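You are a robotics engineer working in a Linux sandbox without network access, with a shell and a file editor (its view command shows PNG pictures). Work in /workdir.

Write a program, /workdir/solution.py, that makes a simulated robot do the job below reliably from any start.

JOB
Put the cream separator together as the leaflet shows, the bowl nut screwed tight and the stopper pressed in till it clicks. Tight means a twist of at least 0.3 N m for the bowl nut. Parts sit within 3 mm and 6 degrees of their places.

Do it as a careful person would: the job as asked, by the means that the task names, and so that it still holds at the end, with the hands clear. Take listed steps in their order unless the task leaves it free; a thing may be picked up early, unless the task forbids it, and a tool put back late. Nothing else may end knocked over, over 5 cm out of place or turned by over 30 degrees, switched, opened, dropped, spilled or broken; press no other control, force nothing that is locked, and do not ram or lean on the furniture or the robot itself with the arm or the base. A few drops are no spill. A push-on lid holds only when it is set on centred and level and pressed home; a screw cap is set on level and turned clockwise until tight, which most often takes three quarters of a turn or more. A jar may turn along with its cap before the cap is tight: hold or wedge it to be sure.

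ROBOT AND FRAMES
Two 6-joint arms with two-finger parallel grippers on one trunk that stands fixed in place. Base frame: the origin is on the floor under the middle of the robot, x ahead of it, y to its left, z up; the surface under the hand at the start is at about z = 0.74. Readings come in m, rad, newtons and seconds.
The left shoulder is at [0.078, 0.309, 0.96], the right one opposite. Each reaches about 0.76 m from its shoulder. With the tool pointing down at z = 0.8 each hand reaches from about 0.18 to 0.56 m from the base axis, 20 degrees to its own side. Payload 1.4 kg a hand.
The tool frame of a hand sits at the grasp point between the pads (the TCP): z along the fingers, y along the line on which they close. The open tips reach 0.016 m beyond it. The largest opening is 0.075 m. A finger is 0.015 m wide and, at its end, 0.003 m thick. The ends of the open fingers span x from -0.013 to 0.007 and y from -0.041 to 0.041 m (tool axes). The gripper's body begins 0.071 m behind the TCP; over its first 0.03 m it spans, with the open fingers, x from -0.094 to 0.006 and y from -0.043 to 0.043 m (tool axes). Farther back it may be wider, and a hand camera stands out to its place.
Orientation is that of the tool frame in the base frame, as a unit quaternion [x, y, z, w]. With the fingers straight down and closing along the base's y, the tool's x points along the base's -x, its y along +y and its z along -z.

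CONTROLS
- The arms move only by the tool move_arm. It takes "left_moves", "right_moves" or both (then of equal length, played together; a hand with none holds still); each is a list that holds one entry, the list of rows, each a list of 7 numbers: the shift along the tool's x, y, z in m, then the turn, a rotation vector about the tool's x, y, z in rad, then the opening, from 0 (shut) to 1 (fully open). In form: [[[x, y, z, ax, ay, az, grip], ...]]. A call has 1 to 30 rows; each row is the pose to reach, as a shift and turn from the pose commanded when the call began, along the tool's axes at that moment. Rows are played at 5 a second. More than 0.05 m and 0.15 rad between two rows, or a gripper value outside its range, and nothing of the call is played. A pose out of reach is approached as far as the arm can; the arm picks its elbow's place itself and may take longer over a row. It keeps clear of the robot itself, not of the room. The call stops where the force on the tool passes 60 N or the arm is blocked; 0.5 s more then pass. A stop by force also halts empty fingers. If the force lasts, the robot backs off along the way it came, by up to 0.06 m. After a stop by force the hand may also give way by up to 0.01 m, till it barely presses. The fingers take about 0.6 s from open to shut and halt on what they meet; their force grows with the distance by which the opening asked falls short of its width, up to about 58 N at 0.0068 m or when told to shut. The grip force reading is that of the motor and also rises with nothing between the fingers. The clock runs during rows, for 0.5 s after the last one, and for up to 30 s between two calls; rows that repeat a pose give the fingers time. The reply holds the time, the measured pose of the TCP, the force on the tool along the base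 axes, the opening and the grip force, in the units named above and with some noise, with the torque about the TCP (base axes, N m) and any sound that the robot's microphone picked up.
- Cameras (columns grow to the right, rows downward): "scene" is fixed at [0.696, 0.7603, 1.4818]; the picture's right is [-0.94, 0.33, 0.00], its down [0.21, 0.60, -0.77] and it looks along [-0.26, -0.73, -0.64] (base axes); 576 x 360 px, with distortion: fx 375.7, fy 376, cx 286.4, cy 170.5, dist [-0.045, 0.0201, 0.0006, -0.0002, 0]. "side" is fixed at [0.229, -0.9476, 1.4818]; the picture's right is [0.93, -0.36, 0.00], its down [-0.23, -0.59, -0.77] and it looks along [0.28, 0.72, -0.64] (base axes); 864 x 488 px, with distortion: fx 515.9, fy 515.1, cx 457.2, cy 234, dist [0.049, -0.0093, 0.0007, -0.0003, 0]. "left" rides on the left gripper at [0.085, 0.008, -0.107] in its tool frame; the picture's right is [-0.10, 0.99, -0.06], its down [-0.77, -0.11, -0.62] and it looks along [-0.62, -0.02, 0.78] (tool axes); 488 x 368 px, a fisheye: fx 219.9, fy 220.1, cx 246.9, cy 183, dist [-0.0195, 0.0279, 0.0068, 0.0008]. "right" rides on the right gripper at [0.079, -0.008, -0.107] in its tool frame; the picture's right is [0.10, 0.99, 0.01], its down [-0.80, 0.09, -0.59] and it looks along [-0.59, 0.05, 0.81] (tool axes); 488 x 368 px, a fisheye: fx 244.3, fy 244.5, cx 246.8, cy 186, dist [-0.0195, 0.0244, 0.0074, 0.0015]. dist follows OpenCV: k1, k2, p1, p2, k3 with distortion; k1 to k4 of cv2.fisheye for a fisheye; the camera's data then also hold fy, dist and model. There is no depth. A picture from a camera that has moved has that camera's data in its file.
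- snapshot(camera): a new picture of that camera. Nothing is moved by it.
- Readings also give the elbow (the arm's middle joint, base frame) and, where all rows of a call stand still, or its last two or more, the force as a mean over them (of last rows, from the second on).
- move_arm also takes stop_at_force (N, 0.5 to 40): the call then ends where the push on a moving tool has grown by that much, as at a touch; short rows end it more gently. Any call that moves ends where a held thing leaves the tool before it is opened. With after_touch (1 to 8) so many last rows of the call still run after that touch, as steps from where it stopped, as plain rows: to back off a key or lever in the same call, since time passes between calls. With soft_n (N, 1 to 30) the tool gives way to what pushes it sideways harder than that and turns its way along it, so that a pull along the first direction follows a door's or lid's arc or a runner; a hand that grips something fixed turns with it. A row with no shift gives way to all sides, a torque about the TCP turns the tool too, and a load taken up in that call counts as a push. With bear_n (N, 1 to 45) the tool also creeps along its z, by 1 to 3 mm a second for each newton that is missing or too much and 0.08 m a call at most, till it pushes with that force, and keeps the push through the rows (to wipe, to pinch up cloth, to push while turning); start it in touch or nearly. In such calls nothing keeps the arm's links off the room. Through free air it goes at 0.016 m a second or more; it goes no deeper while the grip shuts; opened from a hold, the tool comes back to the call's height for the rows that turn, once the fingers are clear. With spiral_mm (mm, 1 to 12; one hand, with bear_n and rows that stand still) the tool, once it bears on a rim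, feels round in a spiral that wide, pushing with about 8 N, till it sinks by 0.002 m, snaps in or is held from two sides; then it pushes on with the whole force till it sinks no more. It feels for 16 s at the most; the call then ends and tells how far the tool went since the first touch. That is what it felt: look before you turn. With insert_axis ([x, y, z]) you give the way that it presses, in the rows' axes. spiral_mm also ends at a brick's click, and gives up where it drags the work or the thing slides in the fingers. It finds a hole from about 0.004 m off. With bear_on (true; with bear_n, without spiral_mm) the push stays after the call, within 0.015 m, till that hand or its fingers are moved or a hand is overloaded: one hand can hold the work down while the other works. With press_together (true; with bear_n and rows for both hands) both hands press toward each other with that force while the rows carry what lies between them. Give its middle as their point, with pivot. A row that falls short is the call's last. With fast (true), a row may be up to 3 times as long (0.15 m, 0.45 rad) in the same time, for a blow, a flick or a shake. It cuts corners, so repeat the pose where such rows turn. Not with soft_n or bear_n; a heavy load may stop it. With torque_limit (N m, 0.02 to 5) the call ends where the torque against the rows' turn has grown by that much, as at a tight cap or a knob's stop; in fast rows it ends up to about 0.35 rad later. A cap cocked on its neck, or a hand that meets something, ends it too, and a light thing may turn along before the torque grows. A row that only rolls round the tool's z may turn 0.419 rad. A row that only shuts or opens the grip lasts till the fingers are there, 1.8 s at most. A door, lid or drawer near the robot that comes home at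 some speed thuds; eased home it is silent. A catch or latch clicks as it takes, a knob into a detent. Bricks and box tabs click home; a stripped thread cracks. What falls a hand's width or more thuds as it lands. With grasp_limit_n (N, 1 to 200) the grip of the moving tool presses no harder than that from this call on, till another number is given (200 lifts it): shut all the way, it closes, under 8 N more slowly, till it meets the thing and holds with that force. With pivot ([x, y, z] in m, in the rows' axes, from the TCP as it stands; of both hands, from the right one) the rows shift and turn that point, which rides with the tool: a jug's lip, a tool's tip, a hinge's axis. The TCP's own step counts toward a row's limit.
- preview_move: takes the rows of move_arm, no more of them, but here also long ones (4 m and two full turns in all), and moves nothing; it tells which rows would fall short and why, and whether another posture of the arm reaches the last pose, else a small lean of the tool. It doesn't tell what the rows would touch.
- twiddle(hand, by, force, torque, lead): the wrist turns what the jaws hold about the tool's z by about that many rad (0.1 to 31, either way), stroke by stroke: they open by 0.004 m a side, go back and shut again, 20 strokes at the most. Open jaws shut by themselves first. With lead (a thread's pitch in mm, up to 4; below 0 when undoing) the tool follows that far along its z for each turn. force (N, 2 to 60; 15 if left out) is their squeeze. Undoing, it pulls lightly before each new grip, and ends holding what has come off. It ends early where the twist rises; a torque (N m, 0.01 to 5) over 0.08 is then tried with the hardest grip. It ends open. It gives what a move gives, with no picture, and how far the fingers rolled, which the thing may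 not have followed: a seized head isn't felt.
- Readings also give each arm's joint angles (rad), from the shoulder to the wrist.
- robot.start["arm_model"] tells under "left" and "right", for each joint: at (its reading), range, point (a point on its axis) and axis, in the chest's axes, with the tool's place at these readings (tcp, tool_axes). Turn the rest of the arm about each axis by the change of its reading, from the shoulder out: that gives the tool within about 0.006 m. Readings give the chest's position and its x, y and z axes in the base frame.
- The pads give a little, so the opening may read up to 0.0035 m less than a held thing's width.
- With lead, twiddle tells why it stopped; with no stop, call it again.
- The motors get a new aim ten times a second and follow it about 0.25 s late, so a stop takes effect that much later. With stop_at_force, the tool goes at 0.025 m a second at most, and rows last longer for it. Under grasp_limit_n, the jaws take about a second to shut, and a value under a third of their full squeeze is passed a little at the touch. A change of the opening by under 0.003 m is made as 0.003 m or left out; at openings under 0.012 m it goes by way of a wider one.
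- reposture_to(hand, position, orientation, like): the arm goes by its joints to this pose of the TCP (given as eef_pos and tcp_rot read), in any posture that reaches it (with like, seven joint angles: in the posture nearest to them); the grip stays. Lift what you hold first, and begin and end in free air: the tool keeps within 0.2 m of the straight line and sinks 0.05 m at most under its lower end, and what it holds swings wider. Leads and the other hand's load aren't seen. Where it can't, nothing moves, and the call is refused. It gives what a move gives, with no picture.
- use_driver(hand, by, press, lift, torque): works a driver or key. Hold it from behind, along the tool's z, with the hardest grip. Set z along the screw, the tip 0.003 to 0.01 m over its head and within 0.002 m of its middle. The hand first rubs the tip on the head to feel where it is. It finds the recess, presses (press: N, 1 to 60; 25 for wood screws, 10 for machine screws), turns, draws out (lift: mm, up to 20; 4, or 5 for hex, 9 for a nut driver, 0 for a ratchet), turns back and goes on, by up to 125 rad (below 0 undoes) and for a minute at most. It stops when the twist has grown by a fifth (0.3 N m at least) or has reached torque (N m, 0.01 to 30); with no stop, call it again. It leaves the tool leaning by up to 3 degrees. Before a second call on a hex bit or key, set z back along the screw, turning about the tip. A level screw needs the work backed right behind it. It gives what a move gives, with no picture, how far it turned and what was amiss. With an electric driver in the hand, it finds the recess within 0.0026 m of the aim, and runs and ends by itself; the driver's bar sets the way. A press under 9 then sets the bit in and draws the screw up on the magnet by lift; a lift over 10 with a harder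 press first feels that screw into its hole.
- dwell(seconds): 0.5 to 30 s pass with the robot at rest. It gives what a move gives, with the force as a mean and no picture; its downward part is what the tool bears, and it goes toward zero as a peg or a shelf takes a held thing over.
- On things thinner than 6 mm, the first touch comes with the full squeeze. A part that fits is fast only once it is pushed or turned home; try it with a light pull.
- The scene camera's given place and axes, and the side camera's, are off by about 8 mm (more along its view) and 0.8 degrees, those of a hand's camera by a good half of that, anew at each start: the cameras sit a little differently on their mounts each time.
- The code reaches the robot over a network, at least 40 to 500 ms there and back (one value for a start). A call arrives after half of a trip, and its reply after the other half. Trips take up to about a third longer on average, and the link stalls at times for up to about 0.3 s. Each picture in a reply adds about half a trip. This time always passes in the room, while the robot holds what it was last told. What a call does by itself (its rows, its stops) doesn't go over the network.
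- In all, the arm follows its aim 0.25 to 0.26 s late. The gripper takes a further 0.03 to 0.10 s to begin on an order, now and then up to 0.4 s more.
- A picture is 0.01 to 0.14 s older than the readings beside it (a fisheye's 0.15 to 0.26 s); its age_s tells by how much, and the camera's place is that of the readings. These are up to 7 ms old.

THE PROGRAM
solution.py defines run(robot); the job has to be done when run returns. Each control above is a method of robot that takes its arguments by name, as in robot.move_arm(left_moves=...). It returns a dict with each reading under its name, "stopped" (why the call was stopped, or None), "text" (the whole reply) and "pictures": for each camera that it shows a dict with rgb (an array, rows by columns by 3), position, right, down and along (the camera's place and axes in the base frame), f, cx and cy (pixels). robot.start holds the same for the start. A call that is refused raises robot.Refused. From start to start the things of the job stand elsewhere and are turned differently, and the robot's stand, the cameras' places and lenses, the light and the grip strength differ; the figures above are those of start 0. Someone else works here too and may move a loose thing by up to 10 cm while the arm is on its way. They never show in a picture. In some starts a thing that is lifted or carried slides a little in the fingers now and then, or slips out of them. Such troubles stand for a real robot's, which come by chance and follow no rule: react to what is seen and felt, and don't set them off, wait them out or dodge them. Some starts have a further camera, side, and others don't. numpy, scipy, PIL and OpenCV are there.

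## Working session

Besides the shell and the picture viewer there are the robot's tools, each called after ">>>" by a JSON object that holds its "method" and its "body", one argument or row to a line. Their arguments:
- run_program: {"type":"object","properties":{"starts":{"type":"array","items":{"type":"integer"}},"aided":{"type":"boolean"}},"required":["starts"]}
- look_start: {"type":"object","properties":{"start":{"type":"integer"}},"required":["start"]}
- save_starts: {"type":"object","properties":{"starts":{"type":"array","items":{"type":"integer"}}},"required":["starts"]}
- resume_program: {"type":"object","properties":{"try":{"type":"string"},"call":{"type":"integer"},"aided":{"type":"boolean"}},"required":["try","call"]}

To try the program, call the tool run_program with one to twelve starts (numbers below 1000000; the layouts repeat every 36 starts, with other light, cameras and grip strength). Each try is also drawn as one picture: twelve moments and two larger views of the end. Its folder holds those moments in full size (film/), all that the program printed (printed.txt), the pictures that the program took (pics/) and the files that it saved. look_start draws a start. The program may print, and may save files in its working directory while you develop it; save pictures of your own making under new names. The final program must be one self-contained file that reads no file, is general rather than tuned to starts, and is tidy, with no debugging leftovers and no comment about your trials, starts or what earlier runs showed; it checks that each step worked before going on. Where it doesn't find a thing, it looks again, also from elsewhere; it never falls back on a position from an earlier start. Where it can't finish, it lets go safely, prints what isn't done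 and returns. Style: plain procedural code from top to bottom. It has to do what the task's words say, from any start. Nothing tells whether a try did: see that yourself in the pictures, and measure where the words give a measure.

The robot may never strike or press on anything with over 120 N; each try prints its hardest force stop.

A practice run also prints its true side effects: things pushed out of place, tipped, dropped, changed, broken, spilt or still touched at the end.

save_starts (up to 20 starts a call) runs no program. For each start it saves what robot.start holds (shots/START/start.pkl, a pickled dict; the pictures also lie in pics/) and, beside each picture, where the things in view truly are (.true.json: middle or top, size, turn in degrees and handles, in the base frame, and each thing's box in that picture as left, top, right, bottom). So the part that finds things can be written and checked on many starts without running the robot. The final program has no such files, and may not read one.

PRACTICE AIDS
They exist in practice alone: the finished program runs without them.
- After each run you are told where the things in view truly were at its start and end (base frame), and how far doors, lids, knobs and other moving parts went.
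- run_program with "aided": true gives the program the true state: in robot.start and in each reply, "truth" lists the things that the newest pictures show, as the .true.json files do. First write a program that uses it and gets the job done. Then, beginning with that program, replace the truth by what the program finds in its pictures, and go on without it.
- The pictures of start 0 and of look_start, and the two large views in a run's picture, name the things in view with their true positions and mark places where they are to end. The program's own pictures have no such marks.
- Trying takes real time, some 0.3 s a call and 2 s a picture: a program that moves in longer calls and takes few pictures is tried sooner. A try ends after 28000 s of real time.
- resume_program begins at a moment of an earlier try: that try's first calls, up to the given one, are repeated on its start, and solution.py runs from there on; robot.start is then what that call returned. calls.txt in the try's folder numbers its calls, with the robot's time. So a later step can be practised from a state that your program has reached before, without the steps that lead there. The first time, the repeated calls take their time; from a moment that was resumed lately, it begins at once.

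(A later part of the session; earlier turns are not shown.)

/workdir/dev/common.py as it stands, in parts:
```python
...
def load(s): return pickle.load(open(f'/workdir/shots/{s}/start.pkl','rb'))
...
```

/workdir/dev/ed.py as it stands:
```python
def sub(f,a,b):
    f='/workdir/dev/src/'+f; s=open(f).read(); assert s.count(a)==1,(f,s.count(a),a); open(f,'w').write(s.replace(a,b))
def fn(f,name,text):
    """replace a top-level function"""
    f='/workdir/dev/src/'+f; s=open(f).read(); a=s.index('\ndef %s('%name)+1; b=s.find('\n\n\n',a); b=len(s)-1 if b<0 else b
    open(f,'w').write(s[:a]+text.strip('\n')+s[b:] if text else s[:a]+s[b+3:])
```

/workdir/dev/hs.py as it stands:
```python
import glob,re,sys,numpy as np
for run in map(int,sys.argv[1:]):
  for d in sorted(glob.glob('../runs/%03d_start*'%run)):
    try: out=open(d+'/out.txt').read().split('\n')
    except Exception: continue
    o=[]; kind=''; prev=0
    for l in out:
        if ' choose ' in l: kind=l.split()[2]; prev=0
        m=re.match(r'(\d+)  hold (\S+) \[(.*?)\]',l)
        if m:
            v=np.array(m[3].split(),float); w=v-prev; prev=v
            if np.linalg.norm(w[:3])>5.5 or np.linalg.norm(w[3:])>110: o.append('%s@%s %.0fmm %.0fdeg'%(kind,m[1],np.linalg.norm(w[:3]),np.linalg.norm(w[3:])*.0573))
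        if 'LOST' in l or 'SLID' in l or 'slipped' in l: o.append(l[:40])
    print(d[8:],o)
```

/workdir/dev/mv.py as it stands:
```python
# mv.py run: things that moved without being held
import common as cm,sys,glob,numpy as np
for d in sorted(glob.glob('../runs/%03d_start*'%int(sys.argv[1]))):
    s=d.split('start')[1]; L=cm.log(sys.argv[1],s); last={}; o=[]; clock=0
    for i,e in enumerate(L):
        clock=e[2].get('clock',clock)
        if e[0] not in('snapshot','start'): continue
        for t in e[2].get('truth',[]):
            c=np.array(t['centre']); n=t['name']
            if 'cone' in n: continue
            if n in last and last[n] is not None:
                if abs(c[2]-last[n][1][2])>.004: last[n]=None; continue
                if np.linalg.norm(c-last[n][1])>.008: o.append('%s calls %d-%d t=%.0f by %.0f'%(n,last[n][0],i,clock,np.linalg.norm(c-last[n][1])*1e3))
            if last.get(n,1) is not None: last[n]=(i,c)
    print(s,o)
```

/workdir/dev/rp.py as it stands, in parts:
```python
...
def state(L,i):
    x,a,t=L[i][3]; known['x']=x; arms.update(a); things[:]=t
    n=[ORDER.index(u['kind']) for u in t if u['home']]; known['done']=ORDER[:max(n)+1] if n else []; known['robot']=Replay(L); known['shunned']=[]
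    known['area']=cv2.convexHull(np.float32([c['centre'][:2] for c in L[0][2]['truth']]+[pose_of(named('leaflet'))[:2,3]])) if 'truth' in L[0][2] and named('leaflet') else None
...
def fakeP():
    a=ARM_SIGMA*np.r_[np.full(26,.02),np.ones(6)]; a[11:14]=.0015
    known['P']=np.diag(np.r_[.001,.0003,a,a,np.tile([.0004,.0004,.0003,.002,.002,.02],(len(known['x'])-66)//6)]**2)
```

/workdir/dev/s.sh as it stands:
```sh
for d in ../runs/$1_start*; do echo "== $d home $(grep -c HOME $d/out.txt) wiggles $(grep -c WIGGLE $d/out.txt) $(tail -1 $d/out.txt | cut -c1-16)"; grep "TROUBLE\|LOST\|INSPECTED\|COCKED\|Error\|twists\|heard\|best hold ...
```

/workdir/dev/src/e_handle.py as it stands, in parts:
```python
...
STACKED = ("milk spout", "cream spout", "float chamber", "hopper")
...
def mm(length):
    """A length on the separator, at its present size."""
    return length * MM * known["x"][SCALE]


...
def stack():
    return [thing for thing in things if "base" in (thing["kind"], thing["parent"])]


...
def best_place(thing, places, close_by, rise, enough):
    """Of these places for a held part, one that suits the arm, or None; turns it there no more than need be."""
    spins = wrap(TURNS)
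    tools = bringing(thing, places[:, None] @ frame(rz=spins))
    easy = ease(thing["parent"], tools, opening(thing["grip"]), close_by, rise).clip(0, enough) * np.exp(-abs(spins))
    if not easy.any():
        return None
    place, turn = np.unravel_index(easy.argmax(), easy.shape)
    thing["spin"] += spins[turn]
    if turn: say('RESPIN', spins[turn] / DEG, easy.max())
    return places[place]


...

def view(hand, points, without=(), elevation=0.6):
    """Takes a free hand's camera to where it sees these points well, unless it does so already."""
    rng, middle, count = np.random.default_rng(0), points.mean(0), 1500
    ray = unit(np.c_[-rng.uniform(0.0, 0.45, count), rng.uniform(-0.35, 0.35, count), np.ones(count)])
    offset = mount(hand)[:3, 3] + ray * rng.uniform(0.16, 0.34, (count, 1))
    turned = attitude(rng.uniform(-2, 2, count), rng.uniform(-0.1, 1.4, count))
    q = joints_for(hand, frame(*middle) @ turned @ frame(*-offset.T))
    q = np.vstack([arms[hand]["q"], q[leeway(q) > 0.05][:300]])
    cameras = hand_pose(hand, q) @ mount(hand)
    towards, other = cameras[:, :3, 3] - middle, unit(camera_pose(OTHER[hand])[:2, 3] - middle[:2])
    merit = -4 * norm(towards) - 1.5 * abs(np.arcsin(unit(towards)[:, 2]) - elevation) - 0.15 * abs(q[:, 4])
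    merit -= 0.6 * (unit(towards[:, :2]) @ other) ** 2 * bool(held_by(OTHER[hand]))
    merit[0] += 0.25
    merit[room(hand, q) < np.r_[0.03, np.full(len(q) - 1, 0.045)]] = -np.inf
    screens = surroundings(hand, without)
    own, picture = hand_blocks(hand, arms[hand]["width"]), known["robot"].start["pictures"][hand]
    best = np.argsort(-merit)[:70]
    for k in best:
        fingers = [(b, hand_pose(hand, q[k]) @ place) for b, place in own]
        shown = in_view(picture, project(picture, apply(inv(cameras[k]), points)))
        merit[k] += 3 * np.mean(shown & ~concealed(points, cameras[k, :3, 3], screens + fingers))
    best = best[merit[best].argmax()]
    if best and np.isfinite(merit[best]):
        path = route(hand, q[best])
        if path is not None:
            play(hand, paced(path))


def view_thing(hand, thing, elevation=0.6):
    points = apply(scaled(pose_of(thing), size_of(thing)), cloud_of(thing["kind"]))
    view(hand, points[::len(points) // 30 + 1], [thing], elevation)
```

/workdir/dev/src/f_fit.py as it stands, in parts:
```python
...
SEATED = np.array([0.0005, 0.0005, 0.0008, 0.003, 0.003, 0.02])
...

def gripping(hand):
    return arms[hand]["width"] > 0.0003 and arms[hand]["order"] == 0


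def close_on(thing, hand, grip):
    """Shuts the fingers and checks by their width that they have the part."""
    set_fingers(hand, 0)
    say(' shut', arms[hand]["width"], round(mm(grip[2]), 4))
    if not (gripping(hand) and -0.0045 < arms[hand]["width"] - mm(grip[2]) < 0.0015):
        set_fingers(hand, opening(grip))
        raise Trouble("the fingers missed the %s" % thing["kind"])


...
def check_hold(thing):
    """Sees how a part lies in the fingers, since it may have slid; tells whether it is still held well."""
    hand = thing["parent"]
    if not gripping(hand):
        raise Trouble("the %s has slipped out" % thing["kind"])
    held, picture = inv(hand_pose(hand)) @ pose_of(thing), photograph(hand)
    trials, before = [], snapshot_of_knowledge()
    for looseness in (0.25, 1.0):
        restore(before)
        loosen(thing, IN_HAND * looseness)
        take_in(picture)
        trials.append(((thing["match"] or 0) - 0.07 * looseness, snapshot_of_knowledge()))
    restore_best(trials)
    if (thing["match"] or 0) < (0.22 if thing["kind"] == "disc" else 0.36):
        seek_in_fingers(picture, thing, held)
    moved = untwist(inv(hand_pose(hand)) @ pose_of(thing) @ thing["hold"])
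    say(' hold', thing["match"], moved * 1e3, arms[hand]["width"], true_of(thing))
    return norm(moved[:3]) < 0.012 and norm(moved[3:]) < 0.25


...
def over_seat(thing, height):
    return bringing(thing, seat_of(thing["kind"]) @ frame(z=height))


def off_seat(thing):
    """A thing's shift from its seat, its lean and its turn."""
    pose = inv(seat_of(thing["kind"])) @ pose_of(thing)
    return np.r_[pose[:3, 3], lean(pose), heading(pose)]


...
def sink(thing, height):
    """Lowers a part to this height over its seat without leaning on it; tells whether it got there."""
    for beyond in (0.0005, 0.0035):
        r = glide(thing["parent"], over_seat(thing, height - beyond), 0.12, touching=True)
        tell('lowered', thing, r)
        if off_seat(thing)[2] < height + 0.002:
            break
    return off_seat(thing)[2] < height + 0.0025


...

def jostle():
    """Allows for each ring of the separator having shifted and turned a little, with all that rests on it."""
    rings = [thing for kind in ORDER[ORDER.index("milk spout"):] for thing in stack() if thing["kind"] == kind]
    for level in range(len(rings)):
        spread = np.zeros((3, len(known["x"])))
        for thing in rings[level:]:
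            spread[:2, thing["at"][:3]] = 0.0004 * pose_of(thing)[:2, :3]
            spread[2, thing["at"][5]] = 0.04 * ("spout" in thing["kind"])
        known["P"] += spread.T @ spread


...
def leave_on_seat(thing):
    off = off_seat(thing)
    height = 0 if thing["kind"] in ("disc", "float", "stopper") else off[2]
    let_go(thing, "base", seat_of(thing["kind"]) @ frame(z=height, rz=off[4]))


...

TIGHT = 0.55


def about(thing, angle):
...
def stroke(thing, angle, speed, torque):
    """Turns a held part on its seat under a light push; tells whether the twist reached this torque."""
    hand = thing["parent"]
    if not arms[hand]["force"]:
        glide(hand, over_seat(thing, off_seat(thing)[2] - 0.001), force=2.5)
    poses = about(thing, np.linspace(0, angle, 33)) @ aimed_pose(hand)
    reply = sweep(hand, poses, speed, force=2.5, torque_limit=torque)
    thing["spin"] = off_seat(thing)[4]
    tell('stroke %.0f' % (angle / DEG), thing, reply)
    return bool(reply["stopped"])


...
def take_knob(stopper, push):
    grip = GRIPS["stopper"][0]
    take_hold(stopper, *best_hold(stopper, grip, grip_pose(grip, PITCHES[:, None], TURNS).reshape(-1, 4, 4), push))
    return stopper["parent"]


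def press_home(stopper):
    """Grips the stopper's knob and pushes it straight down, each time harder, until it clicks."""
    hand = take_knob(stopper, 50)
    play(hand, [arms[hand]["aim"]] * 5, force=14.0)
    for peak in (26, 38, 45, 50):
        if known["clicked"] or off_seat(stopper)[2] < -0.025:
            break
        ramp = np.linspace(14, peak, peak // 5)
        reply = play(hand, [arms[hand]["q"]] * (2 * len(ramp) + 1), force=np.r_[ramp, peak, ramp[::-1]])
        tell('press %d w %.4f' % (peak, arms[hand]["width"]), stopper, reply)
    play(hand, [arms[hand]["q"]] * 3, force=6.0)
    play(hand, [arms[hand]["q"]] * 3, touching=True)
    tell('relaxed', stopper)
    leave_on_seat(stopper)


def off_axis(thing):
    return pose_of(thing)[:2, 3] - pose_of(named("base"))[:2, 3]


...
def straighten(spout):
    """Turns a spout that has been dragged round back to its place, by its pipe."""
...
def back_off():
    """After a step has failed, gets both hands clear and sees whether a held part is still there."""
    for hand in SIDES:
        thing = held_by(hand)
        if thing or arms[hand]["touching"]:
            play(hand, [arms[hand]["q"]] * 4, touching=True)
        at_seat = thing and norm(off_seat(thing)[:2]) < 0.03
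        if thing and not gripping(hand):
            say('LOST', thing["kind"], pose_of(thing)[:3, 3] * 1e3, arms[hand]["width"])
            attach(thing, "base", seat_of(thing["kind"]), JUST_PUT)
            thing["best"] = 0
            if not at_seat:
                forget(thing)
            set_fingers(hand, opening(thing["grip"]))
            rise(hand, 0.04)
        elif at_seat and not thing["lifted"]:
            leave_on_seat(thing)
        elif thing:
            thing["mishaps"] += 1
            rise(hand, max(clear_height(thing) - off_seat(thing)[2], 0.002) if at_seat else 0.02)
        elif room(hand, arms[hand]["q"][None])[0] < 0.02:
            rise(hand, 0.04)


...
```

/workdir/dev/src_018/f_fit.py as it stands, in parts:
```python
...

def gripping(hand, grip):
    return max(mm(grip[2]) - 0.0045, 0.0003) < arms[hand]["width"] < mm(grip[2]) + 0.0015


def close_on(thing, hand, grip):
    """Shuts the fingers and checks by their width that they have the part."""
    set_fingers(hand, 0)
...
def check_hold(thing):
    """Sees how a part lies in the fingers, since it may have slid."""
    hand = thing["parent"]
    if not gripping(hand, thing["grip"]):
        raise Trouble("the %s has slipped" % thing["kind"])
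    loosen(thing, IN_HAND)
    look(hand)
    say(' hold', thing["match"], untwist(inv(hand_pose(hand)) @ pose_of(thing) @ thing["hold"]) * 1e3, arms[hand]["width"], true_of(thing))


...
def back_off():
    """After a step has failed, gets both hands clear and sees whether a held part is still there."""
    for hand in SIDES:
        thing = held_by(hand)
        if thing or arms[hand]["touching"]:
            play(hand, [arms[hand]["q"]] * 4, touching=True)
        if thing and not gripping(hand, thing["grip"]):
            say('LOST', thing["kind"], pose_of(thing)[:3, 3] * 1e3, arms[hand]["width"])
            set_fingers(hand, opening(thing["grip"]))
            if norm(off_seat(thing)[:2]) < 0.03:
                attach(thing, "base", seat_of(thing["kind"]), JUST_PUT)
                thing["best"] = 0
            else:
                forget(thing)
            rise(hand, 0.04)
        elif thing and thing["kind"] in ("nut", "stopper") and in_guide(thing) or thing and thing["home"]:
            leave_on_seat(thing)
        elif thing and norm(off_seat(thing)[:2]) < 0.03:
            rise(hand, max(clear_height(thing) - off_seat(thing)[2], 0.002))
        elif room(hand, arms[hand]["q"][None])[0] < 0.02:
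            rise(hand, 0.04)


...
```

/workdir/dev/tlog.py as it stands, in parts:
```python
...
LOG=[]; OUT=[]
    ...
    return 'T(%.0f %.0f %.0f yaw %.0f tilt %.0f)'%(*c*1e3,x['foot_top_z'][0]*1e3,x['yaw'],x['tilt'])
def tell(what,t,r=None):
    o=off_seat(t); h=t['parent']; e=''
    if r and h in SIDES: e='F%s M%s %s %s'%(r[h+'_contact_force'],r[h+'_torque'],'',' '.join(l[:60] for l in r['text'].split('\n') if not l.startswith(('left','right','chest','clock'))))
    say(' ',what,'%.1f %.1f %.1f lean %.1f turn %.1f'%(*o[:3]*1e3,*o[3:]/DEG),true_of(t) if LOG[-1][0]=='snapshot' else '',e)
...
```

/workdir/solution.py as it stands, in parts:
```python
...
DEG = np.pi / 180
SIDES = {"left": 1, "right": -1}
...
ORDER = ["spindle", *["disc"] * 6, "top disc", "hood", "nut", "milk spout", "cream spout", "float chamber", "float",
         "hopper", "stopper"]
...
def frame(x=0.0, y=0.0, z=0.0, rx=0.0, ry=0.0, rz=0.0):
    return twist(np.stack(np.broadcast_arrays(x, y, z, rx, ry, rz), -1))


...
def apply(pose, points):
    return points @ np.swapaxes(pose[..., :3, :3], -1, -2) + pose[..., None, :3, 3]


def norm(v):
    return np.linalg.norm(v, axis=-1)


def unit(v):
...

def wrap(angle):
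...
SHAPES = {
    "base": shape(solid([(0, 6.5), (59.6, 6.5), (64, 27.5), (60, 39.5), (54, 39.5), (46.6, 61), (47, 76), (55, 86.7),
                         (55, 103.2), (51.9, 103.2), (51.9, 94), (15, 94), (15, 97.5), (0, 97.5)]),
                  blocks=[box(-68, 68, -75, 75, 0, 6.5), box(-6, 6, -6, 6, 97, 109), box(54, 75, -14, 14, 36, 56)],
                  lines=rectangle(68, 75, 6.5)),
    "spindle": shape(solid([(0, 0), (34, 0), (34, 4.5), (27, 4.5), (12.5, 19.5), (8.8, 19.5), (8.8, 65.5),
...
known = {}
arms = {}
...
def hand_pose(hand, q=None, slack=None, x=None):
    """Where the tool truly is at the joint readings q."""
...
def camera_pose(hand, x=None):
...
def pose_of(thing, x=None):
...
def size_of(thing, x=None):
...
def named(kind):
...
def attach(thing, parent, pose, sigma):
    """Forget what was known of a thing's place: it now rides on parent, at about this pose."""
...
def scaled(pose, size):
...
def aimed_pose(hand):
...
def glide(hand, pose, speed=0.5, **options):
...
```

```bash
cd /workdir/dev; cp -r src src_027; python - <<'E'
from ed import *
# dev logging takes the last reply from the log, so that the sources need no variables for it
s=open('tlog.py').read()
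s=s.replace('''def tell(what,t,r=None):
    o=off_seat(t)''','''def tell(what,t):
    r=LOG[-1][2] if LOG[-1][0]=='move_arm' else None
    o=off_seat(t)''')
open('tlog.py','w').write(s)
sub('e_handle.py',"    if turn: say('RESPIN', spins[turn] / DEG, easy.max())\n","    say('RESPIN', spins[turn] / DEG, easy.max()) if turn else 0\n")
sub('f_fit.py','r = glide(thing["parent"], over_seat(thing, height - beyond)','glide(thing["parent"], over_seat(thing, height - beyond)')
sub('f_fit.py',"tell('lowered', thing, r)","tell('lowered', thing)")
sub('f_fit.py',"(angle / DEG), thing, reply)","(angle / DEG), thing)")
sub('f_fit.py','reply = play(hand, [arms[hand]["q"]] * (2','play(hand, [arms[hand]["q"]] * (2')
sub('f_fit.py',"stopper, reply)","stopper)")

fn('f_fit.py','gripping','''
def gripping(hand, grip):
    """Whether the shut fingers stand about as far apart as this grip has them."""
    width = arms[hand]["width"]
    return arms[hand]["order"] == 0 and width > 0.0003 and abs(width - mm(grip[2])) < 0.009
''')
sub('f_fit.py','if not (gripping(hand) and','if not (gripping(hand, grip) and')
sub('f_fit.py','''    if not gripping(hand):
        raise''','''    if not gripping(hand, thing["grip"]):
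        raise''')
sub('f_fit.py','if thing and not gripping(hand):','if thing and not gripping(hand, thing["grip"]):')

sub('f_fit.py','def jostle():','def jostle(shift=0.0004):')
sub('f_fit.py','= 0.0004 * pose_of(thing)[:2, :3]','= shift * pose_of(thing)[:2, :3]')
sub('f_fit.py','''    hand = take_knob(stopper, 50)
''','''    hand = take_knob(stopper, 50)
    jostle(0.0007)
''')
sub('f_fit.py','TIGHT = 0.55\n','TIGHT = 0.55\nRING_PLAY = 0.002\n')
fn('f_fit.py','centre','''
def drag(stopper, goal):
    """Draws the held stopper sideways, in small steps, to this offset from the axis."""
    hand, way = stopper["parent"], unit(goal - off_axis(stopper))
    for _ in range(16):
        miss = goal - off_axis(stopper)
        say('  centre', miss * 1e3, LOG[-1][2].get(hand + '_contact_force'))
        if norm(miss) < 0.0006 or miss @ way < 0.0002:
            break
        glide(hand, frame(*unit(miss) * 0.0014) @ aimed_pose(hand), 0.1, touching=True)
    glide(hand, hand_pose(hand), 0.2, touching=True)


def centre(stopper):
    """Draws the hopper, by its stopper, back over the base's axis; the rings' play adds up.

    A chamber that is off the axis comes along if the hopper first goes beyond it by that play.
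    """
    take_knob(stopper, 0)
    over_axis, chamber = off_axis(stopper) - off_axis(named("hopper")), off_axis(named("float chamber"))
    centred = ["hopper"]
    if norm(chamber) > 0.001:
        drag(stopper, over_axis - RING_PLAY * unit(chamber))
        centred += ["float chamber", "float"]
    drag(stopper, over_axis)
    for thing in map(named, centred):
        attach(thing, "base", frame(*-off_axis(thing)) @ pose_of(thing), SEATED)
    jostle(0.0005)
    leave_on_seat(stopper)
''')
fn('f_fit.py','true_up','''
def look_at_pipe(hand, spout):
    pipe_pose = scaled(pose_of(spout), size_of(spout)) @ SHAPES[spout["kind"]]["solids"][1]["place"]
    view(hand, apply(pipe_pose, np.outer(np.linspace(0, 0.07, 8), [0, 0, 1])), [spout], 0.4)
    jostle(0.0002)
    look(hand)
    tell('check ' + spout["kind"], spout)


def look_from_front(hand):
    axis = apply(pose_of(named("base")), np.outer(mm(np.linspace(60, 220, 8)), [0, 0, 1]))
    view(hand, axis, stack(), 0.35, SIDES[hand] * 165 * DEG)
    look(hand)
    tell('front', named("hopper"))


def true_up(tries):
    """Corrects a spout that has been dragged round, or rings that are off the axis; tells whether all was well."""
    complete = known["done"] == ORDER
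    spouts = [thing for kind in ("milk spout", "cream spout") for thing in stack() if thing["kind"] == kind]
    for hand, spout in zip(SIDES, spouts):
        if complete:
            look_from_front(hand)
        if tries or complete or abs(off_seat(spout)[4]) > 3 * DEG:
            look_at_pipe(hand, spout)
    for spout in spouts:
        if abs(off_seat(spout)[4]) > 3.5 * DEG:
            return straighten(spout)
    say('axis', *[(off_axis(t) * 1e3) for k in STACKED for t in stack() if t["kind"] == k])
    if complete and max(norm(off_axis(named(kind))) for kind in STACKED[2:]) > 0.0015 + 0.0002 * tries:
        return centre(named("stopper"))
    return True
''')
sub('e_handle.py','''def view(hand, points, without=(), elevation=0.6):''','''def view(hand, points, without, elevation, bearing=None):''')
sub('e_handle.py','''    merit[0] += 0.25
''','''    if bearing is not None:
        merit -= abs(wrap(np.arctan2(towards[:, 1], towards[:, 0]) - bearing))
    merit[0] += 0.25
''')
sub('e_handle.py','''def view_thing(hand, thing, elevation=0.6):''','''def view_thing(hand, thing):''')
sub('e_handle.py','''[thing], elevation)''','''[thing], 0.6)''')
E
cat > final.sh <<'E'
#!/bin/bash
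cd /workdir/dev; cat src/[a-z]_*.py | grep -Ev '^\s*(say|tell)\(' > ${1:-/workdir/solution.py}; python -m py_compile ${1:-/workdir/solution.py} && wc -l ${1:-/workdir/solution.py}; awk 'length>120 {print FNR": "$0}' ${1:-/workdir/solution.py}; grep -n "say(\|tell(\|true_of\|LOG\|open(" ${1:-/workdir/solution.py}
E
bash final.sh /tmp/final.py; cat > z1.py <<'E'
exec(open('rp.py').read())
def say(*a): pass
def tell(*a): pass
def play(h,path,*a,**k): arms[h]['q']=arms[h]['aim']=path[-1]
def look(h):
    v=camera_pose(h)[:3,3]-pose_of(named('cream spout'))[:3,3]; print(h[0],'az %.0f el %.0f d %.0f |'%(np.arctan2(v[1],v[0])/DEG,np.arcsin(unit(v)[2])/DEG,norm(v)*1e3),end=' ')
for run,s in ((26,112),(26,120),(26,121),(26,123),(26,126),(27,130),(27,131)):
    L=cm.log(run,s); out=open('../runs/%03d_start%d/out.txt'%(run,s)).read().split('\n'); i=[int(l.split()[0]) for l in out if 'HOME stopper' in l][0]
    state(L,i); fakeP(); known['robot'].start=cm.load(0)
    for h,k in zip(SIDES,STACKED): look_from_front(h); look_at_pipe(h,named(k))
    print(s)
E
python z1.py
```

```text
2059 /tmp/final.py
l az -174 el 21 d 321 | l az 138 el 16 d 329 | r az -164 el 28 d 334 | r az -110 el 19 d 309 | 112
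l az 147 el 15 d 324 | l az 147 el 15 d 324 | r az -120 el 14 d 322 | r az -120 el 14 d 322 | 120
l az 154 el 14 d 303 | l az 135 el 11 d 271 | r az -136 el 14 d 340 | r az -136 el 14 d 340 | 121
l az 147 el 15 d 327 | l az 147 el 15 d 327 | r az -120 el 14 d 321 | r az -120 el 14 d 321 | 123
l az 148 el 15 d 326 | l az 148 el 15 d 326 | r az -165 el 15 d 335 | r az -132 el 20 d 363 | 126
l az 154 el 8 d 294 | l az 154 el 8 d 294 | r az -165 el 15 d 334 | r az -105 el 18 d 307 | 130
l az 145 el 9 d 282 | l az 145 el 9 d 282 | r az -165 el 15 d 332 | r az -104 el 18 d 302 | 131
```

```bash
cd /workdir/dev; python - <<'E'
from ed import *
sub('f_fit.py','[0, 0, 1])), [spout], 0.4)','[0, 0, 1])), [spout], 0.4, SIDES[hand] * 100 * DEG)')
sub('f_fit.py','stack(), 0.35, SIDES[hand] * 165 * DEG)','stack(), 0.4, SIDES[hand] * 165 * DEG)')
sub('e_handle.py','merit -= abs(wrap(np.arctan2','merit -= 1.5 * abs(wrap(np.arctan2')
E
python z1.py; bash final.sh /tmp/final.py; bash build.sh tlog.py x13.py; sed -i 's/\\|centre"/"/' s.sh
```

```text
l az 146 el 28 d 343 | l az 99 el 11 d 305 | r az -164 el 28 d 334 | r az -105 el 12 d 287 | 112
l az 147 el 15 d 324 | l az 102 el 17 d 305 | r az -166 el 40 d 334 | r az -108 el 19 d 308 | 120
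l az 154 el 14 d 303 | l az 101 el 16 d 314 | r az -136 el 14 d 340 | r az -109 el 15 d 333 | 121
l az 147 el 15 d 327 | l az 100 el 11 d 308 | r az -165 el 15 d 333 | r az -102 el 15 d 311 | 123
l az 148 el 15 d 326 | l az 101 el 16 d 317 | r az -171 el 24 d 341 | r az -106 el 12 d 297 | 126
l az 154 el 8 d 294 | l az 101 el 17 d 310 | r az -170 el 24 d 341 | r az -104 el 19 d 306 | 130
l az 145 el 9 d 282 | l az 101 el 17 d 305 | r az -165 el 15 d 332 | r az -103 el 19 d 302 | 131
2059 /tmp/final.py
2140 /workdir/solution.py
```

>>> {"method": "run_program", "body": {
  "starts": [130,162,144,133,134,135,163,164],
  "aided": true
}}

```text
start 130: the program ran to its end; ended at 1424 s after 821 calls; force stops 0; side effects: none; picture: runs/028_start130/film.png
truly, at the start (base frame, m): bowl spindle middle [0.342, -0.006, 0.781], turned 167.0 degrees; cone disc middle [0.376, 0.363, 0.782], turned -93.0 degrees; cone disc middle [0.371, 0.282, 0.782], turned -93.0 degrees; cone disc middle [0.367, 0.201, 0.782], turned -93.0 degrees; cone disc middle [0.362, 0.121, 0.782], turned -93.0 degrees; cone disc middle [0.46, 0.358, 0.782], turned -93.0 degrees; cone disc middle [0.456, 0.277, 0.782], turned -93.0 degrees; brass top disc middle [0.451, 0.197, 0.788], turned -93.0 degrees; bowl hood middle [0.477, -0.156, 0.774], turned -166.0 degrees; white milk spout middle [0.611, 0.337, 0.771], turned -19.0 degrees; yellow cream spout middle [0.366, -0.387, 0.762], turned 75.0 degrees; float chamber middle [0.593, 0.141, 0.77], turned -88.0 degrees; blue float middle [0.346, -0.099, 0.759], turned 123.0 degrees; milk hopper middle [0.655, -0.417, 0.788], turned -113.0 degrees; bowl nut middle [0.304, 0.241, 0.753], turned -89.0 degrees; black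 stopper middle [0.447, 0.116, 0.813], turned -93.0 degrees
truly, at the end (base frame, m): bowl spindle middle [0.515, -0.042, 0.88], turned 169.0 degrees; cone disc middle [0.515, -0.042, 0.866], turned -91.0 degrees; cone disc middle [0.515, -0.042, 0.869], turned -79.0 degrees; cone disc middle [0.516, -0.042, 0.872], turned 171.0 degrees; cone disc middle [0.516, -0.042, 0.875], turned -167.0 degrees; cone disc middle [0.516, -0.042, 0.86], turned -108.0 degrees; cone disc middle [0.515, -0.042, 0.863], turned -91.0 degrees; brass top disc middle [0.516, -0.042, 0.885], turned -129.0 degrees; bowl hood middle [0.515, -0.042, 0.877], turned -165.0 degrees; white milk spout middle [0.505, -0.006, 0.87], turned 109.0 degrees; yellow cream spout middle [0.502, -0.076, 0.897], turned -112.0 degrees; float chamber middle [0.517, -0.041, 0.929], turned -90.0 degrees; blue float middle [0.516, -0.043, 0.938], turned 158.0 degrees; milk hopper middle [0.516, -0.042, 0.988], turned -70.0 degrees; bowl nut middle [0.515, -0.042, 0.91], turned 124.0 degrees; black stopper middle [0.516, -0.042, 0.997], turned -73.0 degrees
A step failed: the right arm was stopped in row 9 (right hand): the arm was blocked.
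The separator is put together.

start 162: the program ran to its end; ended at 1261 s after 778 calls; force stops 0; side effects: none; picture: runs/028_start162/film.png
truly, at the start (base frame, m): bowl spindle middle [0.471, -0.088, 0.772], turned -54.0 degrees; cone disc middle [0.358, 0.456, 0.773], turned -96.0 degrees; cone disc middle [0.349, 0.37, 0.773], turned -96.0 degrees; cone disc middle [0.34, 0.284, 0.773], turned -96.0 degrees; cone disc middle [0.331, 0.198, 0.773], turned -96.0 degrees; cone disc middle [0.449, 0.447, 0.773], turned -96.0 degrees; cone disc middle [0.44, 0.361, 0.773], turned -96.0 degrees; brass top disc middle [0.431, 0.275, 0.78], turned -96.0 degrees; bowl hood middle [0.339, -0.007, 0.764], turned 108.0 degrees; white milk spout middle [0.324, -0.298, 0.762], turned 76.0 degrees; yellow cream spout middle [0.567, 0.506, 0.752], turned 99.0 degrees; float chamber middle [0.587, 0.297, 0.761], turned -73.0 degrees; blue float middle [0.587, -0.07, 0.749], turned 77.0 degrees; milk hopper middle [0.564, -0.388, 0.78], turned 63.0 degrees; bowl nut middle [0.33, 0.071, 0.742], turned -172.0 degrees; black stopper middle [0.422, 0.188, 0.806], turned -96.0 degrees
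truly, at the end (base frame, m): bowl spindle middle [0.481, 0.036, 0.878], turned -14.0 degrees; cone disc middle [0.481, 0.036, 0.864], turned -178.0 degrees; cone disc middle [0.48, 0.036, 0.87], turned -52.0 degrees; cone disc middle [0.481, 0.037, 0.873], turned -54.0 degrees; cone disc middle [0.482, 0.037, 0.857], turned -177.0 degrees; cone disc middle [0.481, 0.036, 0.861], turned 179.0 degrees; brass top disc middle [0.481, 0.036, 0.884], turned -135.0 degrees; bowl hood middle [0.481, 0.037, 0.876], turned 108.0 degrees; white milk spout middle [0.472, 0.074, 0.868], turned 106.0 degrees; yellow cream spout middle [0.464, 0.001, 0.897], turned -115.0 degrees; float chamber middle [0.48, 0.038, 0.932], turned -101.0 degrees; blue float middle [0.48, 0.038, 0.94], turned 85.0 degrees; milk hopper middle [0.481, 0.038, 0.994], turned 116.0 degrees; bowl nut middle [0.481, 0.036, 0.911], turned 142.0 degrees; black stopper middle [0.481, 0.038, 1.003], turned -72.0 degrees
The separator is put together.

start 144: the program ran to its end; ended at 1500 s after 908 calls; force stops 1, the hardest at 60 N; side effects: none; picture: runs/028_start144/film.png
truly, at the start (base frame, m): bowl spindle middle [0.589, -0.185, 0.776], turned 28.0 degrees; cone disc middle [0.422, 0.363, 0.776], turned -93.0 degrees; cone disc middle [0.418, 0.28, 0.776], turned -93.0 degrees; cone disc middle [0.413, 0.197, 0.776], turned -93.0 degrees; cone disc middle [0.409, 0.113, 0.776], turned -93.0 degrees; cone disc middle [0.509, 0.358, 0.776], turned -93.0 degrees; cone disc middle [0.505, 0.275, 0.776], turned -93.0 degrees; brass top disc middle [0.5, 0.192, 0.783], turned -93.0 degrees; bowl hood middle [0.387, -0.158, 0.768], turned 151.0 degrees; white milk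 spout middle [0.383, -0.506, 0.765], turned -102.0 degrees; yellow cream spout middle [0.676, 0.283, 0.756], turned 155.0 degrees; float chamber middle [0.656, 0.104, 0.764], turned -96.0 degrees; blue float middle [0.38, -0.253, 0.753], turned 158.0 degrees; milk hopper middle [0.622, -0.436, 0.782], turned 134.0 degrees; bowl nut middle [0.357, -0.359, 0.747], turned 138.0 degrees; black stopper middle [0.496, 0.109, 0.808], turned -93.0 degrees
truly, at the end (base frame, m): bowl spindle middle [0.564, -0.046, 0.877], turned 85.0 degrees; cone disc middle [0.564, -0.046, 0.863], turned -87.0 degrees; cone disc middle [0.565, -0.046, 0.866], turned -72.0 degrees; cone disc middle [0.564, -0.046, 0.87], turned -66.0 degrees; cone disc middle [0.563, -0.045, 0.873], turned -107.0 degrees; cone disc middle [0.564, -0.046, 0.857], turned -83.0 degrees; cone disc middle [0.564, -0.046, 0.86], turned -80.0 degrees; brass top disc middle [0.563, -0.045, 0.883], turned -115.0 degrees; bowl hood middle [0.564, -0.045, 0.875], turned -166.0 degrees; white milk spout middle [0.598, -0.032, 0.867], turned 22.0 degrees; yellow cream spout middle [0.548, -0.083, 0.895], turned -113.0 degrees; float chamber middle [0.564, -0.046, 0.928], turned -89.0 degrees; blue float middle [0.565, -0.045, 0.937], turned -124.0 degrees; milk hopper middle [0.564, -0.046, 0.988], turned 172.0 degrees; bowl nut middle [0.564, -0.046, 0.909], turned -151.0 degrees; black stopper middle [0.564, -0.046, 0.998], turned -97.0 degrees
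A step failed: the right arm was stopped in row 6 (right hand): the force on the tool passed its limit at 60 N (the readings are from after the stop).
A step failed: the fingers missed the milk spout.
A step failed: the fingers missed the milk spout.
The separator is put together.

start 133: the program ran to its end; ended at 1436 s after 864 calls; force stops 0; side effects: none; picture: runs/028_start133/film.png
truly, at the start (base frame, m): bowl spindle middle [0.447, -0.126, 0.767], turned 173.0 degrees; cone disc middle [0.323, 0.424, 0.767], turned -91.0 degrees; cone disc middle [0.321, 0.342, 0.767], turned -91.0 degrees; cone disc middle [0.32, 0.261, 0.767], turned -91.0 degrees; cone disc middle [0.318, 0.18, 0.767], turned -91.0 degrees; cone disc middle [0.408, 0.422, 0.767], turned -91.0 degrees; cone disc middle [0.407, 0.341, 0.767], turned -91.0 degrees; brass top disc middle [0.405, 0.259, 0.774], turned -91.0 degrees; bowl hood middle [0.579, -0.185, 0.759], turned -108.0 degrees; white milk spout middle [0.59, 0.374, 0.757], turned 75.0 degrees; yellow cream spout middle [0.328, -0.243, 0.747], turned 69.0 degrees; float chamber middle [0.522, 0.21, 0.755], turned 73.0 degrees; blue float middle [0.646, -0.079, 0.744], turned 106.0 degrees; milk hopper middle [0.633, -0.38, 0.773], turned 90.0 degrees; bowl nut middle [0.335, 0.104, 0.738], turned -102.0 degrees; black stopper middle [0.403, 0.178, 0.799], turned -91.0 degrees
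truly, at the end (base frame, m): bowl spindle middle [0.477, 0.023, 0.866], turned 176.0 degrees; cone disc middle [0.477, 0.023, 0.853], turned 133.0 degrees; cone disc middle [0.477, 0.023, 0.856], turned -40.0 degrees; cone disc middle [0.477, 0.023, 0.859], turned 154.0 degrees; cone disc middle [0.477, 0.023, 0.862], turned -177.0 degrees; cone disc middle [0.477, 0.024, 0.847], turned -157.0 degrees; cone disc middle [0.477, 0.024, 0.85], turned -157.0 degrees; brass top disc middle [0.477, 0.023, 0.871], turned -112.0 degrees; bowl hood middle [0.477, 0.023, 0.864], turned -87.0 degrees; white milk spout middle [0.433, 0.067, 0.855], turned 140.0 degrees; yellow cream spout middle [0.328, -0.243, 0.747], turned 69.0 degrees; float chamber middle [0.522, 0.21, 0.755], turned 73.0 degrees; blue float middle [0.646, -0.079, 0.744], turned 106.0 degrees; milk hopper middle [0.633, -0.38, 0.773], turned 90.0 degrees; bowl nut middle [0.477, 0.023, 0.897], turned 149.0 degrees; black stopper middle [0.403, 0.178, 0.799], turned -91.0 degrees
A step failed: the milk spout is not on the separator.
Not done: milk spout, cream spout, float chamber, float, hopper, stopper

start 134: the program ran to its end; ended at 1388 s after 737 calls; force stops 0; side effects: none; picture: runs/028_start134/film.png
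truly, at the start (base frame, m): bowl spindle middle [0.336, -0.193, 0.767], turned 172.0 degrees; cone disc middle [0.333, 0.278, 0.768], turned -95.0 degrees; cone disc middle [0.326, 0.202, 0.768], turned -95.0 degrees; cone disc middle [0.32, 0.126, 0.768], turned -95.0 degrees; cone disc middle [0.313, 0.05, 0.768], turned -95.0 degrees; cone disc middle [0.413, 0.271, 0.768], turned -95.0 degrees; cone disc middle [0.406, 0.195, 0.768], turned -95.0 degrees; brass top disc middle [0.4, 0.119, 0.774], turned -95.0 degrees; bowl hood middle [0.631, -0.22, 0.76], turned 101.0 degrees; white milk spout middle [0.533, 0.236, 0.758], turned -148.0 degrees; yellow cream spout middle [0.235, -0.526, 0.749], turned 89.0 degrees; float chamber middle [0.581, -0.033, 0.757], turned -9.0 degrees; blue float middle [0.487, -0.303, 0.746], turned 42.0 degrees; milk hopper middle [0.576, -0.507, 0.773], turned 163.0 degrees; bowl nut middle [0.626, 0.098, 0.74], turned -85.0 degrees; black stopper middle [0.393, 0.043, 0.797], turned -95.0 degrees
truly, at the end (base frame, m): bowl spindle middle [0.459, -0.124, 0.861], turned 168.0 degrees; cone disc middle [0.459, -0.124, 0.848], turned -64.0 degrees; cone disc middle [0.459, -0.124, 0.851], turned -50.0 degrees; cone disc middle [0.459, -0.124, 0.853], turned -132.0 degrees; cone disc middle [0.459, -0.124, 0.856], turned 145.0 degrees; cone disc middle [0.458, -0.124, 0.842], turned 159.0 degrees; cone disc middle [0.459, -0.124, 0.845], turned 158.0 degrees; brass top disc middle [0.459, -0.124, 0.865], turned -88.0 degrees; bowl hood middle [0.459, -0.124, 0.858], turned 109.0 degrees; white milk spout middle [0.45, -0.09, 0.851], turned 106.0 degrees; yellow cream spout middle [0.444, -0.155, 0.877], turned -114.0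 degrees; float chamber middle [0.459, -0.124, 0.907], turned -42.0 degrees; blue float middle [0.459, -0.124, 0.915], turned 67.0 degrees; milk hopper middle [0.46, -0.123, 0.962], turned -148.0 degrees; bowl nut middle [0.459, -0.124, 0.889], turned -53.0 degrees; black stopper middle [0.46, -0.123, 0.971], turned -115.0 degrees
The separator is put together.

start 135: the program ran to its end; ended at 1193 s after 695 calls; force stops 0; side effects: none; picture: runs/028_start135/film.png
truly, at the start (base frame, m): bowl spindle middle [0.426, -0.266, 0.776], turned -92.0 degrees; cone disc middle [0.315, 0.304, 0.776], turned -93.0 degrees; cone disc middle [0.311, 0.218, 0.776], turned -93.0 degrees; cone disc middle [0.307, 0.132, 0.776], turned -93.0 degrees; cone disc middle [0.302, 0.047, 0.776], turned -93.0 degrees; cone disc middle [0.405, 0.299, 0.776], turned -93.0 degrees; cone disc middle [0.401, 0.213, 0.776], turned -93.0 degrees; brass top disc middle [0.397, 0.128, 0.783], turned -93.0 degrees; bowl hood middle [0.259, -0.221, 0.768], turned -29.0 degrees; white milk spout middle [0.616, 0.321, 0.765], turned -127.0 degrees; yellow cream spout middle [0.294, -0.48, 0.755], turned 96.0 degrees; float chamber middle [0.51, 0.071, 0.764], turned -109.0 degrees; blue float middle [0.576, -0.161, 0.752], turned 141.0 degrees; milk hopper middle [0.56, -0.425, 0.783], turned 18.0 degrees; bowl nut middle [0.306, -0.311, 0.746], turned 151.0 degrees; black stopper middle [0.392, 0.042, 0.809], turned -93.0 degrees
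truly, at the end (base frame, m): bowl spindle middle [0.459, -0.108, 0.881], turned -101.0 degrees; cone disc middle [0.46, -0.107, 0.866], turned 121.0 degrees; cone disc middle [0.459, -0.108, 0.869], turned 144.0 degrees; cone disc middle [0.46, -0.108, 0.873], turned -133.0 degrees; cone disc middle [0.459, -0.108, 0.876], turned -154.0 degrees; cone disc middle [0.46, -0.108, 0.86], turned -89.0 degrees; cone disc middle [0.459, -0.108, 0.863], turned -82.0 degrees; brass top disc middle [0.46, -0.108, 0.886], turned -149.0 degrees; white milk spout middle [0.447, -0.072, 0.87], turned 107.0 degrees; yellow cream spout middle [0.442, -0.145, 0.899], turned -114.0 degrees; float chamber middle [0.459, -0.108, 0.933], turned -135.0 degrees; blue float middle [0.459, -0.107, 0.942], turned 115.0 degrees; milk hopper middle [0.46, -0.107, 0.995], turned 55.0 degrees; black stopper middle [0.46, -0.107, 1.005], turned -134.0 degrees
The separator is put together.

start 163: the program ran to its end; ended at 1263 s after 780 calls; force stops 0; side effects: none; picture: runs/028_start163/film.png
truly, at the start (base frame, m): bowl spindle middle [0.377, -0.034, 0.764], turned -12.0 degrees; cone disc middle [0.395, 0.398, 0.765], turned -94.0 degrees; cone disc middle [0.389, 0.32, 0.765], turned -94.0 degrees; cone disc middle [0.383, 0.242, 0.765], turned -94.0 degrees; cone disc middle [0.378, 0.164, 0.765], turned -94.0 degrees; cone disc middle [0.476, 0.392, 0.765], turned -94.0 degrees; cone disc middle [0.471, 0.314, 0.765], turned -94.0 degrees; brass top disc middle [0.465, 0.236, 0.771], turned -94.0 degrees; bowl hood middle [0.622, -0.061, 0.757], turned 64.0 degrees; white milk spout middle [0.604, 0.411, 0.755], turned 109.0 degrees; yellow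 cream spout middle [0.42, -0.25, 0.746], turned 85.0 degrees; float chamber middle [0.613, 0.115, 0.754], turned 122.0 degrees; blue float middle [0.375, 0.063, 0.743], turned -96.0 degrees; milk hopper middle [0.628, -0.333, 0.771], turned -11.0 degrees; bowl nut middle [0.642, 0.002, 0.737], turned 163.0 degrees; black stopper middle [0.459, 0.158, 0.795], turned -94.0 degrees
truly, at the end (base frame, m): bowl spindle middle [0.527, -0.005, 0.86], turned -13.0 degrees; cone disc middle [0.527, -0.005, 0.847], turned 168.0 degrees; cone disc middle [0.526, -0.005, 0.849], turned 164.0 degrees; cone disc middle [0.526, -0.005, 0.852], turned -79.0 degrees; cone disc middle [0.527, -0.005, 0.855], turned -164.0 degrees; cone disc middle [0.527, -0.004, 0.841], turned 178.0 degrees; cone disc middle [0.527, -0.005, 0.844], turned -117.0 degrees; brass top disc middle [0.527, -0.005, 0.865], turned -129.0 degrees; bowl hood middle [0.527, -0.005, 0.857], turned 27.0 degrees; white milk spout middle [0.517, 0.029, 0.85], turned 108.0 degrees; yellow cream spout middle [0.513, -0.035, 0.876], turned -117.0 degrees; float chamber middle [0.528, -0.004, 0.907], turned 112.0 degrees; blue float middle [0.53, -0.003, 0.915], turned -109.0 degrees; milk hopper middle [0.527, -0.005, 0.963], turned 22.0 degrees; bowl nut middle [0.527, -0.005, 0.889], turned 29.0 degrees; black stopper middle [0.527, -0.005, 0.972], turned -105.0 degrees
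A step failed: the right arm was stopped in row 9 (right hand): the arm was blocked.
The separator is put together.

start 164: the program ran to its end; ended at 1230 s after 763 calls; force stops 0; side effects: none; picture: runs/028_start164/film.png
truly, at the start (base frame, m): bowl spindle middle [0.299, 0.017, 0.776], turned 62.0 degrees; cone disc middle [0.297, 0.388, 0.777], turned -90.0 degrees; cone disc middle [0.297, 0.306, 0.777], turned -90.0 degrees; cone disc middle [0.296, 0.224, 0.777], turned -90.0 degrees; cone disc middle [0.296, 0.142, 0.777], turned -90.0 degrees; cone disc middle [0.383, 0.387, 0.777], turned -90.0 degrees; cone disc middle [0.383, 0.305, 0.777], turned -90.0 degrees; brass top disc middle [0.382, 0.223, 0.783], turned -90.0 degrees; bowl hood middle [0.524, -0.155, 0.769], turned 155.0 degrees; white milk spout middle [0.287, -0.307, 0.766], turned 101.0 degrees; yellow cream spout middle [0.545, 0.334, 0.757], turned 117.0 degrees; float chamber middle [0.561, 0.11, 0.765], turned -67.0 degrees; blue float middle [0.427, -0.169, 0.754], turned 132.0 degrees; milk hopper middle [0.511, -0.353, 0.783], turned -62.0 degrees; bowl nut middle [0.62, -0.052, 0.748], turned 75.0 degrees; black stopper middle [0.382, 0.141, 0.808], turned -90.0 degrees
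truly, at the end (base frame, m): bowl spindle middle [0.458, -0.011, 0.877], turned 82.0 degrees; cone disc middle [0.458, -0.011, 0.863], turned 109.0 degrees; cone disc middle [0.458, -0.011, 0.866], turned -48.0 degrees; cone disc middle [0.458, -0.011, 0.869], turned 155.0 degrees; cone disc middle [0.458, -0.011, 0.872], turned -25.0 degrees; cone disc middle [0.458, -0.01, 0.86], turned -168.0 degrees; cone disc middle [0.458, -0.011, 0.857], turned -78.0 degrees; brass top disc middle [0.458, -0.011, 0.882], turned -71.0 degrees; white milk spout middle [0.446, 0.025, 0.866], turned 110.0 degrees; yellow cream spout middle [0.446, -0.045, 0.894], turned -109.0 degrees; float chamber middle [0.458, -0.01, 0.927], turned -68.0 degrees; blue float middle [0.457, -0.011, 0.935], turned 102.0 degrees; milk hopper middle [0.458, -0.012, 0.986], turned -25.0 degrees; bowl nut middle [0.458, -0.011, 0.907], turned -34.0 degrees; black stopper middle [0.458, -0.012, 0.995], turned -52.0 degrees
The separator is put together.
```

```bash
cd /workdir/dev; bash s.sh 028 5; python fin.py 28; python mv.py 28; python hs.py 28
```

```text
== ../runs/028_start130 home 16 wiggles 3 822 real 2899.63
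513   twists [0.16, 0.3, 0.3, 0.39, 0.5, 0.54, 0.54, 0.63, 0.68] 56.4
759 TROUBLE the right arm was stopped in row 9 (right hand): the arm was blocked; the commanded pose is now the measured one
A step failed: the right arm was stopped in row 9 (right hand): the arm was blocked.
The separator is put together.
== ../runs/028_start133 home 10 wiggles 2 865 real 2713.72
501   twists [0.22, 0.3, 0.38, 0.43, 0.51, 0.54, 0.58, 0.64] 56.0
545   INSPECTED 0.18 -0.0 0.0 2.0 lean 0.0 turn -0.0 T(462 43 776 yaw 140 tilt 37) 
545 TROUBLE the milk spout is not on the separator
A step failed: the milk spout is not on the separator.
Not done: milk spout, cream spout, float chamber, float, hopper, stopper
== ../runs/028_start134 home 16 wiggles 0 738 real 2583.05
516   twists [0.08, 0.22, 0.37, 0.43, 0.53, 0.49, 0.59, 0.61] 54.0
715   press 38 w 0.0218 -3.6 -0.0 -6.0 lean 2.2 turn -16.1  F[-1.8, -1.1, 11.0] M[0.15, -0.09, 0.04]  heard: snap
The separator is put together.
== ../runs/028_start135 home 16 wiggles 1 696 real 2513.17
470   twists [0.15, 0.26, 0.36, 0.36, 0.4, 0.48, 0.49, 0.47, 0.47, 0.39, 0.4, 0.42] 50.7
673   press 38 w 0.0248 -3.9 0.3 -5.6 lean 0.7 turn -38.4  F[-0.3, -1.4, 11.9] M[0.16, 0.06, 0.09]  heard: snap
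The separator is put together.
== ../runs/028_start144 home 16 wiggles 9 909 real 2981.52
485   twists [0.29, 0.5, 0.43, 0.48, 0.53, 0.55, 0.64] 58.0
569 TROUBLE the right arm was stopped in row 6 (right hand): the force on the tool passed its limit at 60 N (the readings are from after the stop); th
686 best hold milk spout 0.26649553680243315 left 35.0
694 TROUBLE the fingers missed the milk spout
701 best hold milk spout 0.2128294940825536 left 45.0
A step failed: the fingers missed the milk spout.
The separator is put together.
== ../runs/028_start162 home 16 wiggles 0 779 real 2379.36
468   twists [0.17, 0.32, 0.39, 0.52, 0.44, 0.55, 0.56] 59.7
692   press 26 w 0.0246 -4.3 2.1 -6.2 lean 1.6 turn 29.7  F[-3.1, 1.3, 10.6] M[-0.13, -0.27, -0.01]  heard: snap
The separator is put together.
== ../runs/028_start163 home 16 wiggles 0 781 real 2593.32
479   twists [0.12, 0.35, 0.41, 0.46, 0.52, 0.54, 0.56, 0.65] 53.2
685 TROUBLE the right arm was stopped in row 9 (right hand): the arm was blocked; the commanded pose is now the measured one
A step failed: the right arm was stopped in row 9 (right hand): the arm was blocked.
The separator is put together.
== ../runs/028_start164 home 16 wiggles 1 764 real 2569.43
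468   twists [0.13, 0.25, 0.34, 0.41, 0.45, 0.51, 0.59, 0.58] 59.7
703   press 38 w 0.0236 -1.9 -4.3 -6.1 lean 1.8 turn 38.1  F[-1.9, -1.5, 10.1] M[0.12, -0.17, -0.04]  heard: snap
The separator is put together.
28 130 cham  1.6, 1.0 ( 0.9,-0.0) blue  0.6,-1.0 ( 0.0,-0.3) hopp  0.6,-0.0 (-0.3,-0.1) stop  0.6,-0.0 (-0.9, 0.3) spouts 2 1 max 1.9
28 134 cham  0.1, 0.0 (-0.1,-0.3) blue  0.1, 0.0 (-0.5,-0.1) hopp  1.1, 1.0 ( 0.3, 0.4) stop  1.1, 1.0 ( 0.3,-0.3) spouts 1 1 max 1.5
28 135 cham -0.5,-0.1 (-0.8, 0.9) blue -0.5, 0.9 (-0.9, 1.2) hopp  0.5, 0.9 (-0.2, 1.4) stop  0.5, 0.9 (-0.2, 0.7) spouts 0 -1 max 1.0
28 144 cham  0.1,-0.3 ( 0.2,-0.7) blue  1.1, 0.7 ( 0.1,-0.1) hopp  0.1,-0.3 (-0.0, 0.2) stop  0.1,-0.3 (-0.1, 0.3) spouts -85 0 max 1.3
28 162 cham -0.9, 1.7 (-0.5, 0.3) blue -0.9, 1.7 (-0.6, 0.9) hopp  0.1, 1.7 ( 0.1, 0.8) stop  0.1, 1.7 (-0.9, 1.2) spouts 2 1 max 1.9
28 163 cham  1.2, 0.9 ( 0.9, 0.4) blue  3.2, 1.9 ( 0.3,-0.3) hopp  0.2,-0.1 (-0.0,-0.8) stop  0.2,-0.1 (-2.4, 0.8) spouts 2 -3 max 3.7
28 164 cham  0.0, 0.9 ( 0.1, 0.2) blue -1.0,-0.1 ( 0.2,-0.4) hopp  0.0,-1.1 ( 0.3,-0.9) stop  0.0,-1.1 (-0.2,-1.4) spouts 0 1 max 1.1
rms err [[0.35, 0.84], [1.31, 0.98], [0.55, 0.57], [1.27, 0.68]]
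130 []
133 []
134 []
135 []
144 []
162 []
163 []
164 []
028_start130 []
028_start133 []
028_start134 []
028_start135 []
028_start144 []
028_start162 []
028_start163 []
028_start164 []
```

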